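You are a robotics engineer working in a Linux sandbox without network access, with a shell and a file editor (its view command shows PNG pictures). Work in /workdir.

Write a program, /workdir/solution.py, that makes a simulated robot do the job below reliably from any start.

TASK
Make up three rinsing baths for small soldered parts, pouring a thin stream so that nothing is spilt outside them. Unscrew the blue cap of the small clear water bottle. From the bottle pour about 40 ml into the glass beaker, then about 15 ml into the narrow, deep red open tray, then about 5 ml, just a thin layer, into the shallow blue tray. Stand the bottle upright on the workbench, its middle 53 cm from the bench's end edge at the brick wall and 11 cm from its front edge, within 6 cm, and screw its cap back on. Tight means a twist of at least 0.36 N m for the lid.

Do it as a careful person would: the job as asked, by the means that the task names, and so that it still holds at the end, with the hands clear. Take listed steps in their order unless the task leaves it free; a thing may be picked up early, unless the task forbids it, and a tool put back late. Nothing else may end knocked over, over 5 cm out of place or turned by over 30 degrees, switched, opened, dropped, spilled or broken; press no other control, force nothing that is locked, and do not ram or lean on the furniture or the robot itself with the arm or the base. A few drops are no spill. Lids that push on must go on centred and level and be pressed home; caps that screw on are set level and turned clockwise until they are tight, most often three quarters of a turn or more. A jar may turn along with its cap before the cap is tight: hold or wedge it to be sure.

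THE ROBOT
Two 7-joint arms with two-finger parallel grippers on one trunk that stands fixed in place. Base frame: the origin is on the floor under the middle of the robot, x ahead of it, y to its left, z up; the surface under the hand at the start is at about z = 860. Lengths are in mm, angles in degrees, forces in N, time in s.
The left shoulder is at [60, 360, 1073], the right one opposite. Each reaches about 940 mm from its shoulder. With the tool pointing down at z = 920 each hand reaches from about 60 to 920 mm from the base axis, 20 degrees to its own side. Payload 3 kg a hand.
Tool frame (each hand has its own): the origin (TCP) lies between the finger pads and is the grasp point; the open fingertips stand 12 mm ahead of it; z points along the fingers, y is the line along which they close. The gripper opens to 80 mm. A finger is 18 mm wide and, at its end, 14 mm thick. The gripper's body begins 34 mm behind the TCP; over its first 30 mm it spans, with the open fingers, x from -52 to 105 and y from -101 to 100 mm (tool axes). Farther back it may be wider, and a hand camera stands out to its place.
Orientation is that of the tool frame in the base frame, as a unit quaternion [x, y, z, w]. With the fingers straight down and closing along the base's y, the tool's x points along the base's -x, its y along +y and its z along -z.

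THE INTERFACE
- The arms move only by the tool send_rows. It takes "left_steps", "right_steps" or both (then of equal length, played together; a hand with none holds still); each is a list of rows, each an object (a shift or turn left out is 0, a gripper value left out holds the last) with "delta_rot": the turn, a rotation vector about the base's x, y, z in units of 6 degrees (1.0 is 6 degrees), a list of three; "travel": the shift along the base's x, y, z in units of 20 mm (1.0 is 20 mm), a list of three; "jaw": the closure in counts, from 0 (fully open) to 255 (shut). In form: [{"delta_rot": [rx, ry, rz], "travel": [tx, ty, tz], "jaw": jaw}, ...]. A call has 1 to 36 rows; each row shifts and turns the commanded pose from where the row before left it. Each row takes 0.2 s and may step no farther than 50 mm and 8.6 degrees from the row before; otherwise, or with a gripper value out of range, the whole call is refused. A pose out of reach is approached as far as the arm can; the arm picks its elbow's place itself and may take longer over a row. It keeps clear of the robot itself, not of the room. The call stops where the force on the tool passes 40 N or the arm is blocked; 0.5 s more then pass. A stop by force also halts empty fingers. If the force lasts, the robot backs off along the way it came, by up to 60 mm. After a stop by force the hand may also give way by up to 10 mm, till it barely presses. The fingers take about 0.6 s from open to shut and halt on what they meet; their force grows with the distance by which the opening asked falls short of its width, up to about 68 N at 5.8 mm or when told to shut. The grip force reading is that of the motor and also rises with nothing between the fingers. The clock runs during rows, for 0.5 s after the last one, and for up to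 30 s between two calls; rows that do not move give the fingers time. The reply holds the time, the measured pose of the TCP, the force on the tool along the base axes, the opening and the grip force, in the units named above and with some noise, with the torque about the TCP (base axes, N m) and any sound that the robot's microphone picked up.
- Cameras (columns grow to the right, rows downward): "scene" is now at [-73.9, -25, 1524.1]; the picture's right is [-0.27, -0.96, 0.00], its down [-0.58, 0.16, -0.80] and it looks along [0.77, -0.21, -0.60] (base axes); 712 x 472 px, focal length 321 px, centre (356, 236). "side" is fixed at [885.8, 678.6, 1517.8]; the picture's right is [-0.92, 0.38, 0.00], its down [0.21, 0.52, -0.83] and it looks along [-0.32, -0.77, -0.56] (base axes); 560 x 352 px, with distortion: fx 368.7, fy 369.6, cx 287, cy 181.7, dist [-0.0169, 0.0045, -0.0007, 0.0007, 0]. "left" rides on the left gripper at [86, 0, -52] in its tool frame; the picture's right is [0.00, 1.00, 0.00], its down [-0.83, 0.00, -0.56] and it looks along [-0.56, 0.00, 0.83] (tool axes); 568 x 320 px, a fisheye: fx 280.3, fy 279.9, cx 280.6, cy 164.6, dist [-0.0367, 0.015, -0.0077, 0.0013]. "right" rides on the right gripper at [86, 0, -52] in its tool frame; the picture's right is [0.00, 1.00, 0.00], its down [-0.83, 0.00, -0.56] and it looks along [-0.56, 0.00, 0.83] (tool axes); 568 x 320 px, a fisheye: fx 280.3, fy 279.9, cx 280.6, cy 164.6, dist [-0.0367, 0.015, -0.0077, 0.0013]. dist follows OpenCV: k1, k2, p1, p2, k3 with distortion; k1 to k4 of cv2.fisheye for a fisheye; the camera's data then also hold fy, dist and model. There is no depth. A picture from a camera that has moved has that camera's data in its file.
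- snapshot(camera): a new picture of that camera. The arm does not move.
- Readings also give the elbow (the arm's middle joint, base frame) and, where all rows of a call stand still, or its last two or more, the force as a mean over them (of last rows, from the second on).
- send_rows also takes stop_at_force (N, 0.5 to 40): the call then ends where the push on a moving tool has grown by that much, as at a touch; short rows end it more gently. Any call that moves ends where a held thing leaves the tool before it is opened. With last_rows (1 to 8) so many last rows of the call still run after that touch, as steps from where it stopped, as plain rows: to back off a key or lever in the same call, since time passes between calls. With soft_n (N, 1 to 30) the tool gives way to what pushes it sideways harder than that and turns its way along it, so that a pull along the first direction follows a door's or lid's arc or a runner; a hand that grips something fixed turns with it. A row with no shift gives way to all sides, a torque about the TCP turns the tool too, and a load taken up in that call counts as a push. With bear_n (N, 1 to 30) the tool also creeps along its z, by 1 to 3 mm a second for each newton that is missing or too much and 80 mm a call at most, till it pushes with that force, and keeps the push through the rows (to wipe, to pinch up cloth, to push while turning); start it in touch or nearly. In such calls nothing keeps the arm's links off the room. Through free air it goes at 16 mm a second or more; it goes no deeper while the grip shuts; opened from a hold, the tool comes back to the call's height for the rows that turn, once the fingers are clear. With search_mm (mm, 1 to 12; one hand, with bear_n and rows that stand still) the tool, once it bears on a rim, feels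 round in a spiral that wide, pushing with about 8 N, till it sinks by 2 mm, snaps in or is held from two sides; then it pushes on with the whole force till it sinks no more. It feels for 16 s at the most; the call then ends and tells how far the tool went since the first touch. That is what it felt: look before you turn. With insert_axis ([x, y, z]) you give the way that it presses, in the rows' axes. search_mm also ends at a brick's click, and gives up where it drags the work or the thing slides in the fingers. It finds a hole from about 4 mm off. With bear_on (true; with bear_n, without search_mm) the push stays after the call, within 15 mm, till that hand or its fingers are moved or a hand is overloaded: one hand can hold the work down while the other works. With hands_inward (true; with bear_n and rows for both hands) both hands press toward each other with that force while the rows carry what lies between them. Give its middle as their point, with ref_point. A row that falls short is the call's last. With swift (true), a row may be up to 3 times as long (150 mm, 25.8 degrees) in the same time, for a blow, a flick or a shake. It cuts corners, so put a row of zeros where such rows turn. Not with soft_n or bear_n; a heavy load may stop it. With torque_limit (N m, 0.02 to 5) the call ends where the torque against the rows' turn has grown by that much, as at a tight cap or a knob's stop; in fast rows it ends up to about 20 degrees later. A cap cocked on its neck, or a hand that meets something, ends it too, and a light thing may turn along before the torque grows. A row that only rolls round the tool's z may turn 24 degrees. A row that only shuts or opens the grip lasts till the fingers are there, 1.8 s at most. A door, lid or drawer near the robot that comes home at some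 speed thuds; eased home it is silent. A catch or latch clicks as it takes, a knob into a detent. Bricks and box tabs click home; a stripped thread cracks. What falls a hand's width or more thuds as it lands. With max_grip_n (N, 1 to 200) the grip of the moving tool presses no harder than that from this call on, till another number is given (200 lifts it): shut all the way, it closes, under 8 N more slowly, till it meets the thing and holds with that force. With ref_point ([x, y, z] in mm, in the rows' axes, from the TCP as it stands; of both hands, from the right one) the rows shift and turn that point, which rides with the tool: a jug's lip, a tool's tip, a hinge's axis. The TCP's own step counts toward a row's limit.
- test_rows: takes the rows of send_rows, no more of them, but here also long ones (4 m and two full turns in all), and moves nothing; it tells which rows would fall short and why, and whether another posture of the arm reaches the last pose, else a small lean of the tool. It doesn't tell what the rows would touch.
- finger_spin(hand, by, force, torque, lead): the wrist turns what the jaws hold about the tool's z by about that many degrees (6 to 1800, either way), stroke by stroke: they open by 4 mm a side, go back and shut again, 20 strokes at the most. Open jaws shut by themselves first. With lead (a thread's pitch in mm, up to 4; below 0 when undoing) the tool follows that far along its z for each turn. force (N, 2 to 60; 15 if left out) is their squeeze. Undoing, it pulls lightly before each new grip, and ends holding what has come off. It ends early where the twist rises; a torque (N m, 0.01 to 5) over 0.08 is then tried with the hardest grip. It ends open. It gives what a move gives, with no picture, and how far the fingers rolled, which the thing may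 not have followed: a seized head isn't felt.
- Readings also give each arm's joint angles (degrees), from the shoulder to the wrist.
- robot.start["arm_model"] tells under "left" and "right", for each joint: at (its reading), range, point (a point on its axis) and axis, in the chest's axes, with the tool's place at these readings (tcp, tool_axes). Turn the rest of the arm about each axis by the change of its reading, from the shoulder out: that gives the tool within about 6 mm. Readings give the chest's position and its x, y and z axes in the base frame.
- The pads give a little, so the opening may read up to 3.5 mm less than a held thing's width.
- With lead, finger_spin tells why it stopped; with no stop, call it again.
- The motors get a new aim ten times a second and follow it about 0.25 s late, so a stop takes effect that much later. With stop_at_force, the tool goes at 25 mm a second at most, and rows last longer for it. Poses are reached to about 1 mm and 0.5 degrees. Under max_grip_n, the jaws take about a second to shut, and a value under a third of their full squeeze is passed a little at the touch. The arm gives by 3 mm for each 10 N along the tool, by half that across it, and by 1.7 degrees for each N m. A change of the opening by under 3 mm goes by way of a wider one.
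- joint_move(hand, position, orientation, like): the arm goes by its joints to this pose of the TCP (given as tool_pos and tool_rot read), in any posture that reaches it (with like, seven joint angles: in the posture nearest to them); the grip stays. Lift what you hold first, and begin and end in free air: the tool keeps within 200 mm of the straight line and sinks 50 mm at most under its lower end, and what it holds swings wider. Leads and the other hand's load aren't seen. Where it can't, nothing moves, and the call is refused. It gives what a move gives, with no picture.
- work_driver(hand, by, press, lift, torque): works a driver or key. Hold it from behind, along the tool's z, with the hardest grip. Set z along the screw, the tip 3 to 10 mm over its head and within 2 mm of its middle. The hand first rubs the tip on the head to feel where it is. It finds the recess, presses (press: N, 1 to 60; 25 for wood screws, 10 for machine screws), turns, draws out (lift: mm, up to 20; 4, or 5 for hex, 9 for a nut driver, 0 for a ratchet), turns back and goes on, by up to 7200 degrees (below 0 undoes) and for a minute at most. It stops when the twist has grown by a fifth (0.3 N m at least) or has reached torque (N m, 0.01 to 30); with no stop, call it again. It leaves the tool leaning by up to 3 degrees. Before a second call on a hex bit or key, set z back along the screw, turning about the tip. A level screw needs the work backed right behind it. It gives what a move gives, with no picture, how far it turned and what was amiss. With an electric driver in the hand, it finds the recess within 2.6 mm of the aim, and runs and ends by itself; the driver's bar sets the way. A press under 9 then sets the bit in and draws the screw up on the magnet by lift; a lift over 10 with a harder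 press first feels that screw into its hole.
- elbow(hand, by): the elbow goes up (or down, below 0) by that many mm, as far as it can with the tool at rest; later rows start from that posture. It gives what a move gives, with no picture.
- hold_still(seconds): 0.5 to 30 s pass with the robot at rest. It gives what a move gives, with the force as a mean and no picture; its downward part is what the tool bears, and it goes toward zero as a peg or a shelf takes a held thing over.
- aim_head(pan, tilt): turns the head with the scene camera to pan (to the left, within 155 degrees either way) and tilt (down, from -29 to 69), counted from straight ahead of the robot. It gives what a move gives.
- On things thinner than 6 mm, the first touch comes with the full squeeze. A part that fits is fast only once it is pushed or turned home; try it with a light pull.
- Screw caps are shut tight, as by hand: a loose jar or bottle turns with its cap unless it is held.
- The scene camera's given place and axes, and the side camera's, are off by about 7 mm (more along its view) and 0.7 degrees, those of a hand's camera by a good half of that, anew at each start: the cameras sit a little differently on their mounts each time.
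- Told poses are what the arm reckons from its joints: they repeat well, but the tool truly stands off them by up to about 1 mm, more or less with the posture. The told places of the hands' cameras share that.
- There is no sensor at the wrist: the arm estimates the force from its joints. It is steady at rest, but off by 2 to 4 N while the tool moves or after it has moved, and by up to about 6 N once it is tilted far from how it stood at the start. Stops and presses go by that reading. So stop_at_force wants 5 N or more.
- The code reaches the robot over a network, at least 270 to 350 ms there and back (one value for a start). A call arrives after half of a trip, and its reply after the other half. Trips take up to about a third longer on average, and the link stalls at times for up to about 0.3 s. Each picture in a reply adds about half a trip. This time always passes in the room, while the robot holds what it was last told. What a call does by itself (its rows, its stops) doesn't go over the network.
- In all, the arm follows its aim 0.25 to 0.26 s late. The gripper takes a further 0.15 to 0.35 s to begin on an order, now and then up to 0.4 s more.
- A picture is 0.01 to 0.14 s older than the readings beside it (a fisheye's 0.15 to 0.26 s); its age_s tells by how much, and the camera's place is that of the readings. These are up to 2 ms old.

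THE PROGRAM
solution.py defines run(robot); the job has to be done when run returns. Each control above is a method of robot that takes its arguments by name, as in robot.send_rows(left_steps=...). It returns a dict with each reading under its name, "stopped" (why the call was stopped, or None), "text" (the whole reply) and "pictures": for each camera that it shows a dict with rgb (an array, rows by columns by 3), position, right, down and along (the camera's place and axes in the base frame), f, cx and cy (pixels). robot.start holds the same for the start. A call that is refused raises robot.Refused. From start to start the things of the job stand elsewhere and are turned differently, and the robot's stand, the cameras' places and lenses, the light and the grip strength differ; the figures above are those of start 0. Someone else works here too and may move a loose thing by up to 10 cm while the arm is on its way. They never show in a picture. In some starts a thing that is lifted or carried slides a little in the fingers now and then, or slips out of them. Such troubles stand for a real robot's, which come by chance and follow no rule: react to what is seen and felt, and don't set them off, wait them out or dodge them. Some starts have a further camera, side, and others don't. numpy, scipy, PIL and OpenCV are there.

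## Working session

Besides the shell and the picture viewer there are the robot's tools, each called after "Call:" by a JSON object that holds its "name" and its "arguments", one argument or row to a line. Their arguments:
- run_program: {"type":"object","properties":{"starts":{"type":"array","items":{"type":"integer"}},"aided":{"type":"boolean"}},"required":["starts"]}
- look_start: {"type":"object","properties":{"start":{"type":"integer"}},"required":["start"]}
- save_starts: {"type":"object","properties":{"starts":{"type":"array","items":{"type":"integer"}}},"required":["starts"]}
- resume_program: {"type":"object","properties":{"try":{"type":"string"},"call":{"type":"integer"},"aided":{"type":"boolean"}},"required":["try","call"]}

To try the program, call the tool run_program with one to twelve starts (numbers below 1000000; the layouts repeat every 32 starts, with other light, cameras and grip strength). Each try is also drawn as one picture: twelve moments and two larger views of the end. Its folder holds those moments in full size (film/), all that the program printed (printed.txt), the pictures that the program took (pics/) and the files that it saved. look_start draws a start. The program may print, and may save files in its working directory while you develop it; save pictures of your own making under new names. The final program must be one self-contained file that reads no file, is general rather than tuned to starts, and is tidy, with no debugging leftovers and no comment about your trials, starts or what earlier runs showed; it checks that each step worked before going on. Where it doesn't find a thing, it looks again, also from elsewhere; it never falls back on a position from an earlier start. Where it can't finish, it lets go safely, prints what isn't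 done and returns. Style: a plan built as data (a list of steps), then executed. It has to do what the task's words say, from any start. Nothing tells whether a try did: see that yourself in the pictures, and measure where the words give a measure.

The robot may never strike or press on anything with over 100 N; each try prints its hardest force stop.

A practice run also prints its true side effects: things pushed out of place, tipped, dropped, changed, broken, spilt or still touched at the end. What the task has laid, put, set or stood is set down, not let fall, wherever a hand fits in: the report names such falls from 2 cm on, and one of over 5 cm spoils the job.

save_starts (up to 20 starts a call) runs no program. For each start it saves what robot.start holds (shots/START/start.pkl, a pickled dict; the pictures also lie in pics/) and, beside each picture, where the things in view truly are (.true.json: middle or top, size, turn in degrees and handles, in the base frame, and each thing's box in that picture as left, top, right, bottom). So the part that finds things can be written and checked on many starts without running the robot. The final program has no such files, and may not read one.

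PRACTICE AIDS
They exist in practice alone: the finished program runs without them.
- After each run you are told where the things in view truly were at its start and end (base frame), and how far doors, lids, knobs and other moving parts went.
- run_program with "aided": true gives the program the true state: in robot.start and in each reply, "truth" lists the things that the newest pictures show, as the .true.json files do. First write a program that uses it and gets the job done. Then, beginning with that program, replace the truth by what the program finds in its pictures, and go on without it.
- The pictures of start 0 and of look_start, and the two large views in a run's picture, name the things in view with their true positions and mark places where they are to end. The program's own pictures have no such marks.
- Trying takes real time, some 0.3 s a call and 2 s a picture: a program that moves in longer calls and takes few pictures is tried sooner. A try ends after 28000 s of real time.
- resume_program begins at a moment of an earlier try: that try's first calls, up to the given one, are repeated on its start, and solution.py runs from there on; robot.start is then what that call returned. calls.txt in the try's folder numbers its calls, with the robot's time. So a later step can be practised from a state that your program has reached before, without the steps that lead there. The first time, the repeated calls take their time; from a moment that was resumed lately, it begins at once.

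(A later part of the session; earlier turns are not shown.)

```bash
cd /workdir; cat dev/tail.py; cat dev/mock.py; cat dev/ed.py; cat build.py; cat dev/pours.py; cat dev/lib.py
```

```text
# ================================================================ DEV LOGGING (not in the final file)
import pickle, base64, time as _time
_N = [0]; _J = [None]
def _r(a, n=1): return np.round(np.asarray(a, float), n).tolist()
def _log(*a):
    with open('log.txt', 'a') as f: print('%4d %6.1f' % (_N[0], _J[0].link.now['time_s']), *a, file=f)
def _say(*a):
    _log(*a); print('%d|%d' % (_N[0], _J[0].link.now['time_s']), *a)
_call = Link.call
def _logged_call(self, control, **kw):
    r = _call(self, control, **kw); _N[0] += 1
    h = 'left' if 'left_steps' in kw else 'right' if 'right_steps' in kw else None
    if control == 'send_rows':
        _log(h[0], len(kw[h + '_steps']), {k: v for k, v in kw.items() if 'steps' not in k} or '', _r(r[h + '_tool_pos']), 'F', r[h + '_wrist_force'], 'M', r[h + '_moment'],
             'w', r[h + '_grip_width'], r[h + '_grasp_force'], 'J', _r(r[h + '_joint angles'], 0), r['stopped'] or '', [(k, r[k]) for k in r if 'sound' in k or 'heard' in k or 'search' in k] or '')
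    else: _log(control, kw.get('camera', ''), [k for k in r if 'short' in k] or '')
    return r
Link.call = _logged_call
def _wrap(owner, name, show, loud=False):
    f = getattr(owner, name) if owner else globals()[name]
    def g(*a, **k):
        r = f(*a, **k); (_say if loud else _log)('  ' + name, show(r, *a)); return r
    setattr(owner, name, g) if owner else globals().__setitem__(name, g)
_s = lambda s: s and (_r(s.xy), round(s.angle), round(float(s.doubt), 1))
_wrap(None, 'find_mount', lambda r, *a: r if r is None else _r(r))
_wrap(None, 'find_bench', lambda r, *a: r and (_r(r.corner), round(r.angle, 2)))
_wrap(None, 'find_thing', lambda r, v, n, *a: (n, _s(r)))
_wrap(None, 'find_neck', lambda r, *a: _s(r))
_wrap(None, 'find_ring', lambda r, v, *a: r if r is None else (_r(r), _r((r - v.tool[0]) @ v.tool[1], 2)))
_wrap(None, 'find_level', lambda r, *a: r and (round(r, 2), round((r - EMPTY_LEVEL) * ML_PER_MM, 1)))
_wrap(None, 'shows_bath', lambda r, *a: r); _wrap(None, 'shows_cap', lambda r, *a: r)
_wrap(Job, 'feasible', lambda r, *a: (r.arm.name, round(r.heading), r.roll, round(r.height)))
_wrap(None, 'drained', lambda r, *a: '') if False else None
_stream = Job.stream
def _logged_stream(self, spout, amount, flow):
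    v = self.volume; tips = []; send = self.holder.send
    def spy(frames, *a, **k):
        r = send(frames, *a, **k)
        tips.append((self.link.now['time_s'], self.holder.tilt, [math.degrees(math.acos(f[1][2, 0])) for f in frames])); return r
    self.holder.send = spy
    try: r = _stream(self, spout, amount, flow)
    finally: del self.holder.send
    pickle.dump(dict(v=v, amount=amount, lean=self.lean, ready=self.readiness, tips=tips, reck=v - amount, ring=self.ring), open('pour%d.pkl' % _N[0], 'wb'))
    _say('  stream from %.1f want %.1f lean %.2f ready %s err %.2f' % (v, amount, self.lean, self.readiness and round(self.readiness, 1), tips[1][1] - tips[1][2][-1]), [len(t[2]) for t in tips[1:3]])
    return r
Job.stream = _logged_stream
_wrap(Job, 'gauge', lambda r, j: '%.1f shift %s' % (j.volume, _r(SIGHT @ (j.ring - j.gripped), 2)), True)
for _n in ('search', 'fetch', 'regrip'): _wrap(Job, _n, lambda r, j, *a: a, True)
def _state(job):
    P = lambda p: (p.place, p.angles)
    return dict(n=_N[0], arms=[(a.aim, P(a.at), a.at is a.rest, a.mount) for a in job.arms], holder=job.holder and job.holder.name,
                bench=job.place and (job.place.bench.corner, job.place.bench.angle), things=job.place and {k: tuple(v) for k, v in job.place.things.items()},
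                gauge_poses=[P(p) for p in job.gauge_poses], model=job.link.robot.start.get('arm_model'),
                plain={k: v for k, v in vars(job).items() if k not in ('link', 'left', 'right', 'arms', 'place', 'holder', 'gauge_poses', 'gauge_offset')}, offs=[job.gauge_offset[a] for a in job.arms])
def _restore(robot, st):
    robot.start.setdefault('arm_model', st['model']); robot.start.setdefault('chest position', [0, 0, 1072.8])
    job = Job(robot); _N[0] = st['n']
    for a, (aim, at, rest, mount) in zip(job.arms, st['arms']): a.aim, a.at, a.mount = aim, a.rest if rest else Pose(at[0], *at[1]), mount
    job.holder = st['holder'] and getattr(job, st['holder'])
    job.place = Workplace(Bench(*st['bench'])); job.place.things = {k: Sighting(*v) for k, v in st['things'].items()}
    job.gauge_poses = [Pose(p, *a) for p, a in st['gauge_poses']]; vars(job).update(st['plain']); job.gauge_offset = dict(zip(job.arms, st.get('offs', (0, 0))))
    return job
_run = run; _Job = Job
def run(robot):
    global ATTEMPTS, PLAN, Job
    ATTEMPTS = _ATTEMPTS
    sts = [pickle.loads(base64.b64decode(s)) for s in _STATE]
    off = lambda st: sum(np.linalg.norm(np.array(robot.start[h + '_tool_pos']) - a[0][0]) for h, a in zip(('left', 'right'), st['arms']))
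    st0 = min(sts, key=off) if sts else None
    job = _restore(robot, st0) if st0 else Job(robot)
    _J[0] = job; t0 = _time.time(); marks = []
    if _EXTRA: return _EXTRA(job)
    def logged(index, step):
        def action(job, *a):
            st = _state(job); st['model'] = st['model'] or st0['model']
            pickle.dump(st, open('state%d.pkl' % index, 'wb'))
            _log('STEP', index, step.words); marks.append('%d:%d/%ds' % (index, _N[0], job.link.now['time_s']))
            step.action(job, *a)
            if index == 0: _log('bench', _r(job.place.bench.corner), round(job.place.bench.angle, 1), {k: _s(v) for k, v in job.place.things.items()})
        return step._replace(action=action)
    PLAN = [logged(i, PLAN[i]) for i in _STEPS]; Job = lambda robot: job
    try: _run(robot)
    finally: print(' '.join(marks), 'end %d/%ds real %ds' % (_N[0], job.link.now['time_s'], _time.time() - t0))
"""Kinematic stand-in for the robot with truth-based vision: python3 dev/mock.py LAYOUTS [trouble seed]"""
exec(open('/workdir/dev/lib.py').read())
from scipy.spatial import cKDTree
class Refused(Exception): pass
RGB=np.zeros((320,568,3),np.uint8); RGB[...,2]=200
class Mock:
    Refused=Refused
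    def __init__(s,i,seed=None,verbose=False):
        s.start=start(i); T=truth(i); s.t=0; s.n=0; s.verbose=verbose; s.warn={}; s.rng=np.random.default_rng(seed); s.trouble=seed is not None
        W=T['workbench right end']['top']; s.bench=Bench((W[0]-190,W[1]-330),0)
        s.th={n:[np.array(T[k]['centre'][:2],float),T[k]['yaw']] for n,k in (('beaker','lab beaker'),('red tray','small red tray'),('blue tray','blue load tray'))}
        s.body={'bottle':[on_bench(T['water bottle']['centre']),np.eye(3)],'cap':None}; s.screw=300.0; s.vol=150.; s.delta=0.; s.got=Counter()
        s.pose={h:list(pose_of(s.start,h)) for h in ('left','right')}; s.w={'left':80.,'right':80.}; s.held={'left':None,'right':None}
        s.moves=list(s.rng.integers(10,130,2)) if s.trouble else []; s.slips=2 if s.trouble else 0; s.events=[]
    def cap(s):
        b=s.body['bottle']; return s.body['cap'][0] if s.body['cap'] else b[0]+b[1][:,2]*(CAP_Z+3*(300-s.screw)/360)
    def ring(s): b=s.body['bottle']; return b[0]+b[1][:,2]*RING_Z
    def reply(s,stopped=None):
        s.n+=1; s.t+=0.9; r=dict(time_s=s.t,stopped=stopped)
        for h,(p,R) in s.pose.items():
            r.update({h+'_tool_pos':p.tolist(),h+'_tool_rot':Rotation.from_matrix(R).as_quat().tolist(),h+'_grip_width':s.w[h],h+'_grasp_force':40. if s.held[h] else 0.})
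        return r
    def say(s,k,v=0):
        if k not in s.warn or v<s.warn[k][0]: s.warn[k]=(round(float(v)),s.n)
    def move_thing(s):
        free=list(s.th)+[k for k in ('bottle','cap') if s.body[k] and not any(x and (x[0]==k or k=='bottle' and x[0]=='screw') for x in s.held.values())]
        k=min(free,key=lambda k:min(np.linalg.norm(p[:2]-s.xy(k)) for p,_ in s.pose.values())+s.rng.uniform(0,150))
        for _ in range(200):
            d=yaw(s.rng.uniform(0,360))[:2,0]*s.rng.uniform(40,100); xy=s.xy(k)+d; l=s.bench.local(xy)
            pts=on_bench(xy)+BOTTLE
            if l[0]>50 and l[1]>50 and s.place().room(pts,k)>15 and all(np.linalg.norm(p[:2]-xy)>130 or p[2]>1070 for p,_ in s.pose.values()):
                if k in s.th: s.th[k][0]=xy
                else: s.body[k][0]=s.body[k][0]+(*d,0)
                s.events.append('%d moved %s'%(s.n,k)); return
    def xy(s,k): return s.th[k][0] if k in s.th else s.body[k][0][:2]
    def place(s):
        w=Workplace(s.bench); w.things={k:Sighting(v[0],v[1],0) for k,v in s.th.items()}
        for k in ('bottle','cap'):
            if s.body[k] and not any(x and x[0]==k for x in s.held.values()): w.things[k]=Sighting(s.body[k][0][:2],0,0)
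        return w
    def jaw(s,h,w):
        p,R=s.pose[h]
        if w>=s.w[h]:
            x=s.held[h]; s.held[h]=None; s.w[h]=w
            if x and x[0]!='screw': s.drop(x[0])
            return
        if s.held[h]: return
        b=s.body['bottle']; k=None
        if R[2,2]>-0.7 and np.linalg.norm((b[0]-p)[:2])<12 and p[2]-b[0][2]<110: k,width='bottle',54.5; s.delta=s.rng.normal(0,2.5)
        if R[2,2]<-0.7 and np.linalg.norm(s.cap()+(0,0,15)-p)<9:
            k,width=('cap' if s.body['cap'] else 'screw' if any(s.held.values()) else 'bottle'),28.7
        elif R[2,2]<-0.7 and np.linalg.norm(b[0]+(0,0,148)-p)<9: k,width='bottle',26.
        if k and w<width:
            s.w[h]=width; s.held[h]=(k,) if k=='screw' else (k,(s.body[k][0]-p)@R,R.T@s.body[k][1],p[2])
        else: s.w[h]=w
    def drop(s,k):
        b=s.body[k]
        if b[0][2]-BENCH_Z>8: s.say('dropped '+k,-(b[0][2]-BENCH_Z))
        s.body[k]=[on_bench(b[0]),np.eye(3)]
    def check(s,h):
        p,R=s.pose[h]; x=s.held[h]; o='left' if h=='right' else 'right'
        arm=ARMS[h]; P=Pose(p,0,0); P.__dict__['rot']=R
        if arm.slack(P)<0: s.say('reach '+h,arm.slack(P))
        def pts(h):
            q=HAND.copy(); f=(q[:,2]>-34); q[f,1]-=np.sign(q[f,1])*(40-s.w[h]/2); return s.pose[h][0]+q@s.pose[h][1].T
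        mine=pts(h); w=s.place()
        if mine[:,2].min()<BENCH_Z-1: s.say('bench '+h,mine[:,2].min()-BENCH_Z)
        d=cKDTree(pts(o)).query(mine)[0].min()
        if d<12 and not (s.pose["left"][1][2,2]<-0.9 and np.linalg.norm((s.pose["left"][0]-s.pose["right"][0])[:2])<5): s.say("hands",d)
        if x and x[0]=='bottle': b=s.body['bottle']; mine=np.vstack([mine,b[0]+BOTTLE@b[1].T])
        if s.held[o] and s.held[o][0]=='bottle' and np.linalg.norm((s.body['bottle'][0]-p)[:2])>15:
            b=s.body['bottle']; d=cKDTree(b[0]+BOTTLE@b[1].T).query(mine)[0].min()
            if d<12: s.say('held bottle',d)
        for n,sol in zip(['fixed%d'%i for i in range(len(KEEP_OUT))]+list(w.things),w.solids()):
            if n in('bottle','cap') and np.linalg.norm(sol.xy-p[:2])<14: continue
            g=sol.gap(mine)
            if g<4: s.say('%s hits %s'%(h,n),g)
    def send_rows(s,left_steps=None,right_steps=None,stop_at_force=None,torque_limit=None,swift=False,**kw):
        h='left' if left_steps else 'right'; rows=left_steps or right_steps; stopped=None
        if not 1<=len(rows)<=36: raise Refused('rows %d'%len(rows))
        for r in rows:
            if np.linalg.norm(r.get('travel',0))*20>50*(1+2*swift) or np.linalg.norm(r.get('delta_rot',0))*6>8.6*(1+2*swift): raise Refused('long row %s'%r)
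        if s.moves and s.n>=min(s.moves) and sum(np.linalg.norm(r.get('travel',0)) for r in rows)>5: s.moves.remove(min(s.moves)); s.move_thing()
        for r in rows:
            s.t+=0.2
            if 'jaw' in r: s.jaw(h,80*(1-r['jaw']/255))
            for _ in range(2):
                d=np.array(r.get('travel',(0,0,0)))*10; a=np.array(r.get('delta_rot',(0,0,0)))*3; x=s.held[h]
                p,R=s.pose[h][0]+d,Rotation.from_rotvec(a,degrees=True).as_matrix()@s.pose[h][1]
                if x and x[0]=='screw':
                    s.screw=max(s.screw-a[2],0)
                    if s.screw>300: s.screw=300; stopped=torque_limit and 'the torque grew'
                    if d[2]>0.1 and stop_at_force:
                        if s.screw>1: stopped='force'
                        else: s.body['cap']=[s.cap(),np.eye(3)]; s.held[h]=('cap',(s.cap()-s.pose[h][0])@R,R.T,-1e3)
                elif x:
                    b=[p+R@x[1],R@x[2]]
                    if x[0]=='cap' and d[2]<0 and np.linalg.norm((b[0]-s.ring())[:2])<4 and b[0][2]<BENCH_Z+CAP_Z+3:
                        s.body['cap']=None; s.screw=0; s.held[h]=('screw',); stopped='force'
                    elif b[0][2]<BENCH_Z-1 and d[2]<0:
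                        stopped='force'
                        if not stop_at_force: s.say('rammed bench')
                    else:
                        s.body[x[0]]=b
                        if s.slips and 0<p[2]-x[3]<25 and d[2]>0 and s.rng.random()<0.12:
                            s.slips-=1
                            if s.rng.random()<0.5: s.events.append('%d lost %s'%(s.n,x[0])); s.body[x[0]]=[on_bench(b[0]),np.eye(3)]; s.held[h]=None; s.w[h]=0
                            else: s.events.append('%d slid %s'%(s.n,x[0])); s.held[h]=(x[0],x[1]-R[2]*min(p[2]-x[3],s.rng.uniform(4,14)),x[2],-1e3)
                if stopped: break
                s.pose[h]=[p,R]; s.check(h); s.flow(0.1)
            if stopped: break
        s.flow(0.45); s.flow(0.45)
        if s.verbose: print(s.n,h,len(rows),np.round(s.pose[h][0]),round(s.w[h]),stopped or '')
        return s.reply(stopped)
    def flow(s,dt):
        b=s.body['bottle']; tilt=math.degrees(math.acos(min(b[1][2,2],1))); q=max(tilt-tilt_keeping(s.vol+s.delta),0)*ML_PER_DEGREE*-math.expm1(-dt/DRAIN_TIME)
        if q:
            lip=b[0]+LIP_Z*b[1][:,2]; k=min(s.th,key=lambda k:np.linalg.norm(s.th[k][0]-lip[:2]))
            s.vol-=q; s.got[k if np.linalg.norm(s.th[k][0]-lip[:2])<16 else 'SPILT']+=q
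    def test_rows(s,**kw): return s.reply()
    def hold_still(s,seconds): s.t+=seconds; return s.reply()
    def snapshot(s,camera):
        p,R=s.pose[camera]; A=CAMERA_AXES@R.T
        return dict(s.reply(),pictures={camera:dict(s.start['pictures'][camera],rgb=RGB,position=p+R@CAMERA_PLACE,right=A[0],down=A[1],along=A[2])})
find_mount=lambda *a: np.zeros(4)
find_bench=lambda views: M.bench
def find_thing(view,name,bench,zone):
    if name=='cap' and not M.body['cap']: return None
    p=on_bench(M.xy(name),{'bottle':135,'beaker':95}.get(name,8)); way=p-view.place; d=np.linalg.norm(way)
    if not view.holds(view.pixels(p+circle(25,n=8))).all() or way[2]/d>-0.15: return None
    return Sighting(p[:2],wrap(M.th[name][1],180) if name in M.th else 0.0,(d/280+0.4)*d/-way[2])
def find_ring(view,near,axis,spread,standing=False): return M.ring() if np.abs(M.ring()-near).max()<spread+1 else None
shows_bath=lambda view,name,seen,ring: np.linalg.norm(seen.xy-M.xy(name))<7
shows_cap=lambda view,ring,over: not M.body['cap']
cap_pixels=lambda view: np.eye(320,568,dtype=bool)
find_level=lambda view,ring,axis,lo,hi: (M.vol+M.rng.normal(0,0.35))/ML_PER_MM+EMPTY_LEVEL
if __name__=='__main__':
    import io,contextlib,time,traceback
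    L=[i for r in sys.argv[1].split(',') for i in range(int(r.split('-')[0]),int(r.split('-')[-1])+1)]
    for i in L:
        M=Mock(i,int(sys.argv[2])*100+i if len(sys.argv)>2 and sys.argv[2]!='-' else None,len(sys.argv)>3); l=Link(M); ARMS={h:Arm(l,h) for h in ('left','right')}
        out=io.StringIO(); t0=time.time()
        try:
            with contextlib.redirect_stdout(sys.stdout if M.verbose else out): run(M)
        except Exception: traceback.print_exc()
        lines=[x for x in out.getvalue().splitlines() if ' ml are' not in x]
        print(i,'%d calls %ds cpu %d'%(M.n,M.t,time.time()-t0),{k:round(float(v),1) for k,v in M.got.items()},'goal %d screw %d'%(np.linalg.norm(M.bench.local(M.xy('bottle'))-GOAL),M.screw),M.events or '',M.warn or '',lines,flush=True)
c,v,p,j=['/workdir/src/'+f for f in ('p1_core.py','p2_vision.py','p3_plan.py','p4_job.py')]
t='/workdir/dev/tail.py'
def sub(f,a,b):
    s=open(f).read(); assert s.count(a)==1,(f,a,s.count(a)); open(f,'w').write(s.replace(a,b))
def between(f,a,b,new):
    s=open(f).read(); assert s.count(a)==1,(f,a,s.count(a)); i=s.index(a); k=s.index(b,i+1); open(f,'w').write(s[:i]+new+s[k:])
#!/usr/bin/env python3
"""build.py final | build.py dev 0-3,7-10 [state.pkl ...] [extra.py] [a=ATTEMPTS]"""
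import sys,os,base64,pickle
src=''.join(open('src/'+f).read() for f in sorted(os.listdir('src')) if f.endswith('.py'))
if sys.argv[1]=='dev':
    steps=[i for r in sys.argv[2].split(',') for i in range(int(r.split('-')[0]),int(r.split('-')[-1])+1)]; st=[]; ex='_EXTRA = None\n'; att=3
    for f in sys.argv[3:]:
        if f.endswith('.pkl'): st.append(base64.b64encode(open(f,'rb').read()).decode()); print(f,'resume at call',pickle.load(open(f,'rb'))['n'])
        elif f.startswith('a='): att=int(f[2:])
        else: ex=open(f).read()
    src+=open('dev/tail.py').read()+'_STEPS = %r\n_ATTEMPTS = %d\n_STATE = %r\n'%(steps,att,st)+ex
open('solution.py','w').write(src); compile(src,'solution.py','exec')
exec(open('/workdir/dev/lib.py').read())
import re,ast
from scipy.optimize import brentq
def load_pours(runs):
    out=[]
    for run in runs:
        L=open('runs/%s/log.txt'%run).read().splitlines()
        for f in sorted(glob.glob('runs/%s/pour*.pkl'%run),key=lambda f:int(re.findall(r'(\d+)\.pkl',f)[0])):
            n=int(re.findall(r'(\d+)\.pkl',f)[0]); d=pickle.load(open(f,'rb'))
            g=[l for l in L if ' gauge ' in l and int(l[:4])>n]
            if not g: continue
            d.update(run=run,n=n,after=float(g[0].split()[3]),regrip=any('regrip' in l for l in L if n<int(l[:4])<=int(g[0][:4])))
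            d['arm']=[l.split()[2] for l in L if int(l[:4])==n][0]
            out.append(d)
    return out
def history(d,use_measured=True):
    """(dt, tilt) samples of the told tilt"""
    (t0,m0,a),(t1,m1,b),(t2,m2,c)=d['tips'][:3]
    e=(m1-b[-1]) if use_measured else 0
    gap=max(t2-t1-0.2*len(c),0.5)
    return [(0.2,x+e+d['lean']) for x in b]+[(gap,b[-1]+e+d['lean'])]+[(0.2,x+e+d['lean']) for x in c],e
def model(d,delta,tau=DRAIN_TIME,k=ML_PER_DEGREE,use=True):
    v=d['v']
    for dt,x in history(d,use)[0]: v-=max(v+delta-(KEPT_LEVEL-k*(x-90)),0)*-math.expm1(-dt/tau)
    return d['v']-v
if __name__=='__main__':
    for d in load_pours(sys.argv[1:]):
        got=d['v']-d['after']; f=lambda use: brentq(lambda x:model(d,x,use=use)-max(got,0.01),-40,40)
        (t0,m0,a),(t1,m1,b),(t2,m2,c)=d['tips'][:3]
        print(d['run'],d['n'],d['arm'],'v %.1f got %.1f reck %.1f lean %.2f err %.2f err0 %.2f gap %.2f top %.1f'%(d['v'],got,d['v']-d['reck'],d['lean'],m1-b[-1],m0-a[-1],t2-t1-0.2*len(c),max(b+c)),'delta %.1f (cmd %.1f)'%(f(True),f(False)),'REGRIP' if d['regrip'] else '')
import sys,os,pickle,glob,json
sys.path.insert(0,'/workdir/dev'); sys.path.insert(0,'/workdir')
exec(''.join(open('/workdir/src/'+f).read() for f in sorted(os.listdir('/workdir/src')) if f.endswith('.py')))
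from cam import start,truth
from mont import mont
def load(f):
    d=pickle.load(open(f if f.endswith('.pkl') else 'runs/'+f+'.pkl','rb')); return d['pic'],d['read']
def pose_of(rd,h): return np.array(rd[h+'_tool_pos']),Rotation.from_quat(rd[h+'_tool_rot']).as_matrix()
def pic(run,n):
    f=glob.glob('runs/%s/pics/%03d_*.json'%(run,n[0] if isinstance(n,tuple) else n)); f=[g for g in f if not isinstance(n,tuple) or n[1] in g]; f=[g for g in f if 'true' not in g][0]
    d=json.load(open(f)); d['rgb']=cv2.imread(f[:-5]+'.png')[:,:,::-1].copy(); return d
def pics(run,cam): return {int(os.path.basename(f)[:3]):pic(run,(int(os.path.basename(f)[:3]),cam)) for f in sorted(glob.glob('runs/%s/pics/*_%s.json'%(run,cam)))}
def draw(view,pts,scale=1,crop=None,col=(0,0,255),im=None):
    x0,y0,x1,y1=crop or (0,0,*view.size)
    if im is None: im=cv2.resize(view.picture['rgb'][y0:y1,x0:x1,::-1],None,fx=scale,fy=scale,interpolation=cv2.INTER_CUBIC).copy()
    for p in view.pixels(np.reshape(pts,(-1,3))): cv2.circle(im,tuple(np.round((p-(x0,y0)+0.5)*scale-0.5).astype(int).tolist()),1,col,-1)
    return im
```

```bash
cd /workdir; cat dev/x4.py; cat dev/fit3.py; cat dev/t22.py; cat dev/t23.py; cat dev/t12.py; grep -n "class Kin" -A40 dev/base.py
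```

```text
def _EXTRA(job):
    for step in PLAN[:4]: step.action(job)
    bath=Bath("beaker",40,4.5,115,10); arm=job.holder; out=[]
    job.gauge(); spout=None
    while spout is None: spout=job.come_over(bath)
    v=job.volume; tilts=job.stream(spout,14,4.5); job.gauge(); delta=readiness_shown(v,tilts,v-job.volume,None); _say('delta',delta)
    kinds=[(1.0,5),(2.0,1),(1.5,3),(3.0,1),(0.5,12),(2.0,3)]
    for n in range(30):
        if job.volume<84: break
        top,hold=kinds[n%len(kinds)]; v=job.volume; on=tilt_keeping(v+delta)-job.lean; grip=job.gripped
        arm.go(spout.high(),spout.pose(CHECK_TILT),mm=40,degrees=6)
        arm.go(*(spout.pose(t) for t in np.linspace(CHECK_TILT,on-3,6)),mm=10,degrees=2.5); m0=arm.tilt-(on-3)
        up=list(np.arange(top,-2.9,-1.25)[::-1]); T=on+np.array(up+[top]*(hold-1)+list(top-np.array([1.25,2.5,4,5.5,7,8,8.5])))
        arm.send([(p.place,p.rot) for p in map(spout.pose,T)]); arm.at=spout.pose(T[-1])
        arm.go(spout.pose(CHECK_TILT),spout.high(),mm=35,degrees=5)
        job.gauge()
        out.append(dict(v=v,after=job.volume,T=T,lean=job.lean,top=top,hold=hold,same=grip is job.gripped,ring=job.ring,delta=delta,m0=m0)); pickle.dump(out,open('x4.pkl','wb'))
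        _log('PULSE',top,hold,'%.2f'%(v-job.volume))
    print([(d['top'],d['hold'],round(float(d['v']-d['after']),1)) for d in out])
exec(open('/workdir/dev/lib.py').read())
import re,ast
D=[]
for run in ('027_start115','027_start7'):
    P=pickle.load(open('runs/%s/x4.pkl'%run,'rb')); L=open('runs/%s/log.txt'%run).read().splitlines(); last=cur=None; g=0; k=0; bad=False; u=u0=0
    for l in L:
        if 'find_level' in l:
            if 'None' in l: bad=True
            else: last,cur=cur,(float(re.findall(r'\d+\.\d+',l[12:])[0])-1.75)*2.206
        if ' gauge ' in l: u0,u=u,ast.literal_eval(l[l.index('shift')+6:])[0]
        if 'regrip' in l: g+=1; bad=True
        if 'PULSE' in l:
            d=dict(P[k],v=last,after=cur,grip=(run,g),u=u0); k+=1
            if not bad: D.append(d)
            bad=False
grips=sorted({d['grip'] for d in D})
def sim(d,delta,tau,p,lag,cu):
    T=np.r_[d['T'][0]-0.5,d['T']]+d['lean']; t=np.arange(0,len(T)*0.2+0.5,0.02); x=np.interp(t,np.arange(len(T))*0.2,T); y=x[0]; v=d['v']
    for a in x:
        y+=(a-y)*min(0.02/max(abs(lag),1e-3),1); v-=10/tau*(max(v+delta+cu*d['u']-(90-8.65*(y-90)),0)/10)**p*0.02
    return d['v']-v
def fit(free,show=False):
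    base=dict(tau=3.4,p=1.0,lag=0.05,cu=0.0); base.update({k:v for k,v in free.items() if v is not None}); names=[k for k,v in free.items() if v is None]
    def res(x):
        P=dict(base,**dict(zip(names,x))); dl=x[len(names):]
        return np.r_[[sim(d,dl[grips.index(d['grip'])],**P)-(d['v']-d['after']) for d in D],(dl+1.5)*0.07]
    f=least_squares(res,np.r_[[base[k] for k in names],np.zeros(len(grips))]); r=f.fun[:len(D)]
    print(list(free),{k:round(float(x),2) for k,x in zip(names,f.x)},'rms %.2f'%np.sqrt((r**2).sum()/(len(D)-len(f.x))),'deltas',f.x[len(names):].round(1))
    if show:
        for d,x in zip(D,r):
            if d['v']-d['after']>0.4 or abs(x)>0.3: print('  ',d['grip'],d['top'],d['hold'],'got %.1f res %.1f'%(d['v']-d['after'],-x))
print(len(D)); fit({}); fit(dict(cu=None)); fit(dict(cu=None,tau=None)); fit(dict(cu=None,tau=None,p=None),True); fit(dict(cu=None,tau=None,p=None,lag=None))
exec(open('/workdir/dev/lib.py').read())
import re,ast
if not os.path.exists('v/sb.pkl'):
    S=[]
    for run in '024_start82 024_start95 025_start96 025_start115 025_start101 025_start108 027_start7'.split():
        L=open('runs/%s/log.txt'%run).read().splitlines(); P={c:pics(run,c) for c in ('left','right')}; mm=[ast.literal_eval(l.split('find_mount')[1].strip()) for l in L if 'find_mount' in l and 'None' not in l]; M=dict(zip(('left','right'),mm if len(mm)==2 else [np.zeros(4)]+mm if run=='025_start108' else mm+[np.zeros(4)])); name='beaker'; seen={}; used=set()
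        for i,l in enumerate(L):
            if 'STEP' in l and 'pour' in l: name=l.split('into the ')[1]
            m=re.search(r"find_thing \('(.*)', (\(.*\))\)",l)
            if m and ast.literal_eval(m.group(2))[2]<5: seen[m.group(1)]=ast.literal_eval(m.group(2))
            if 'shows_bath' in l:
                w,r=ast.literal_eval(re.search(r'find_ring \((.*)\)',L[i-1]).group(1)); cam=[x for x in L[:i] if 'snapshot' in x][-1].split()[-1]
                for k,p in P[cam].items():
                    v=View(p,M[cam])
                    if np.linalg.norm(v.tool[0]+v.tool[1]@r-w)<0.2 and (cam,k) not in used: used.add((cam,k)); S.append((run,k,p,M[cam],name,seen[name],np.array(r),l.split()[-1])); break
    pickle.dump(S,open('v/sb.pkl','wb'))
S=pickle.load(open('v/sb.pkl','rb'))
if __name__=='__main__':
    src=open('src/p2_vision.py').read(); f=src[src.index('def shows_bath('):src.index('def find_ring(')]
    f=f.replace("    return score.max() >","    ok=(view.holds(inside)&view.holds(outside)).mean(1); nr=np.linalg.norm(shifts[:,0],axis=1)*pixel<7; print('max %.2f at %.1f near %.2f vis %.2f'%(score.max(),np.linalg.norm(shifts[score.argmax()])*pixel,score[nr].max(),ok[nr][score[nr].argmax()]),end=' ')\n    return score.max() >")
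    f=f.replace("        return bool(seen) and","        print(seen and (np.round(seen.xy-sighting.xy,1),round(rim_share(view,on_bench(seen.xy,95)),2)),round(rim_share(view,on_bench(sighting.xy,95)),2),end=' ')\n        return bool(seen) and")
    exec(f)
    for run,k,p,m,name,s,r,was in S:
        print(run,k,name,was,end=' '); print(shows_bath(View(p,m),name,Sighting(np.array(s[0]),s[1],1),r))
exec(open('/workdir/dev/t22.py').read().split("if __name__")[0])
def best(view,xy): return max(rim_share(view,on_bench(xy+d,95)) for d in grid(np.arange(-4,5,2.),np.arange(-4,5,2.)).reshape(-1,2))
for run,k,p,m,name,s,r,was in S:
    if name=='beaker':
        v=View(p,m); xy=np.array(s[0])
        print(run,k,'%.2f'%best(v,xy),[round(float(max(best(v,xy+d) for d in circle(R,n=8)[:,:2])),2) for R in (14,25,50)])
# pictures of other baths as empty backgrounds
for run,k,p,m,name,s,r,was in S[::2]:
    if name!='beaker':
        v=View(p,m); v0=View(S[0][2],S[0][3]); rel=(on_bench(S[0][5][0],95)-v0.tool[0])@v0.tool[1]; c=v.tool[0]+v.tool[1]@rel
        print(round(float(max(rim_share(v,c+(*d,0)) for d in grid(np.arange(-4,5,2.),np.arange(-4,5,2.)).reshape(-1,2))),2),end=' ')
P=pics('025_start108','left'); ps=[p for k,p in sorted(P.items())[:5]]; ims=[]
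src=open('src/p2_vision.py').read(); f=src[src.index('def find_mount('):src.index('# ---------------------------------------------------------------- the bench')]
exec(f.replace("    return mount if best","    print(mount.round(1),round(best[0],2),np.median(np.abs(fit.fun).reshape(2, -1, 3), axis=1).round(1).tolist()); return mount\n    return mount if best"))
for n in (3,4,5):
    m=find_mount(ps[:n]); v=View(ps[n-1],m); pts=v.tool[0]+pad_edges(80)[0]@v.tool[1].T; q=dict(ps[n-1],rgb=np.max([p['rgb'] for p in ps[:n]],0))
    ims.append(draw(View(q,m),pts,2.4,(60,200,510,320)))
cv2.imwrite('v/a.png',np.vstack(ims))
exec(open('dev/lib.py').read())
ims=[]
for run,cam in [('021_start23','right'),('021_start23','left'),('021_start12','right'),('021_start12','left'),('015_start7','right'),('015_start7','left'),('015_start20','right'),('015_start20','left')]:
    P=pics(run,cam); ks=sorted(P)[:3]; L=[P[k] for k in ks]
    m=find_mount(L); print(run,cam,ks,None if m is None else np.round(m,1))
    v=View(L[-1],m if m is not None else np.zeros(4)); place,rot=v.tool
    mx=np.max([p['rgb'] for p in L],axis=0)
    v.picture=dict(v.picture,rgb=(255*(mx/255.)**0.6).astype(np.uint8))
    pts,_=pad_edges(80)
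    ims.append(draw(v,place+pts@rot.T,3,crop=(100,220,470,320)))
cv2.imwrite('v/a.png',np.vstack([np.hstack(ims[i:i+2]) for i in range(0,len(ims),2)]))
14:class Kin:
15-    def __init__(s,start,hand):
16-        m=start['arm_model'][hand]
17-        C=np.array(start['chest axes'],float).T; c=np.array(start['chest position'],float)
18-        s.at=np.array(m['at']); s.lo,s.hi=np.array(m['range']).T
19-        s.pt=np.array(m['point'])@C.T+c; s.ax=np.array([unit(a) for a in m['axis']])@C.T
20-        s.tcp=C@np.array(m['tcp'])+c
21-        U,_,V=np.linalg.svd(C@np.array(m['tool_axes']).T); s.R=U@V
22-    def fk(s,q):
23-        R=np.eye(3); t=np.zeros(3); P=[];A=[];F=[]
24-        for i in range(7):
25-            p=R@s.pt[i]+t; a=R@s.ax[i]; P.append(p);A.append(a)
26-            Q=cv2.Rodrigues(a*math.radians(q[i]-s.at[i]))[0]
27-            R=Q@R; t=Q@(t-p)+p; F.append((R,t))
28-        return R@s.tcp+t,R@s.R,np.array(P),np.array(A)
29-    def ik(s,p,R,q0,iters=60,margin=3):
30-        q=np.array(q0,float)
31-        for _ in range(iters):
32-            t,Q,P,A=s.fk(q)
33-            e=np.r_[(p-t)/200,cv2.Rodrigues(R@Q.T)[0].ravel()]
34-            if np.linalg.norm(e)<1e-3: return q
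35-            J=np.vstack([np.cross(A,t-P).T/200,A.T])
36-            free=np.ones(7,bool)
37-            for k in range(3):
38-                Jf=J*free
39-                d=np.degrees(Jf.T@np.linalg.solve(Jf@Jf.T+2e-3*np.eye(6),e))
40-                bad=((q>=s.hi-margin)&(d>0))|((q<=s.lo+margin)&(d<0))
41-                if not bad.any(): break
42-                free&=~bad
43-            d*=min(1,15/max(1e-9,abs(d).max()))
44-            q=np.clip(q+d,s.lo+margin,s.hi-margin)
45-        return None
46-
47-class Rig:
48-    def __init__(s,robot):
49-        s.r=robot; s.last=dict(robot.start); s.n=0
50-    def take(s,rep):
51-        s.last.update({k:v for k,v in rep.items()}); return rep
52-    def pos(s,h): return np.array(s.last[h+'_tool_pos'],float)
53-    def rot(s,h): return Rot.from_quat(s.last[h+'_tool_rot']).as_matrix()
54-    def q(s,h): return np.array(s.last[h+'_joint angles'],float)
```

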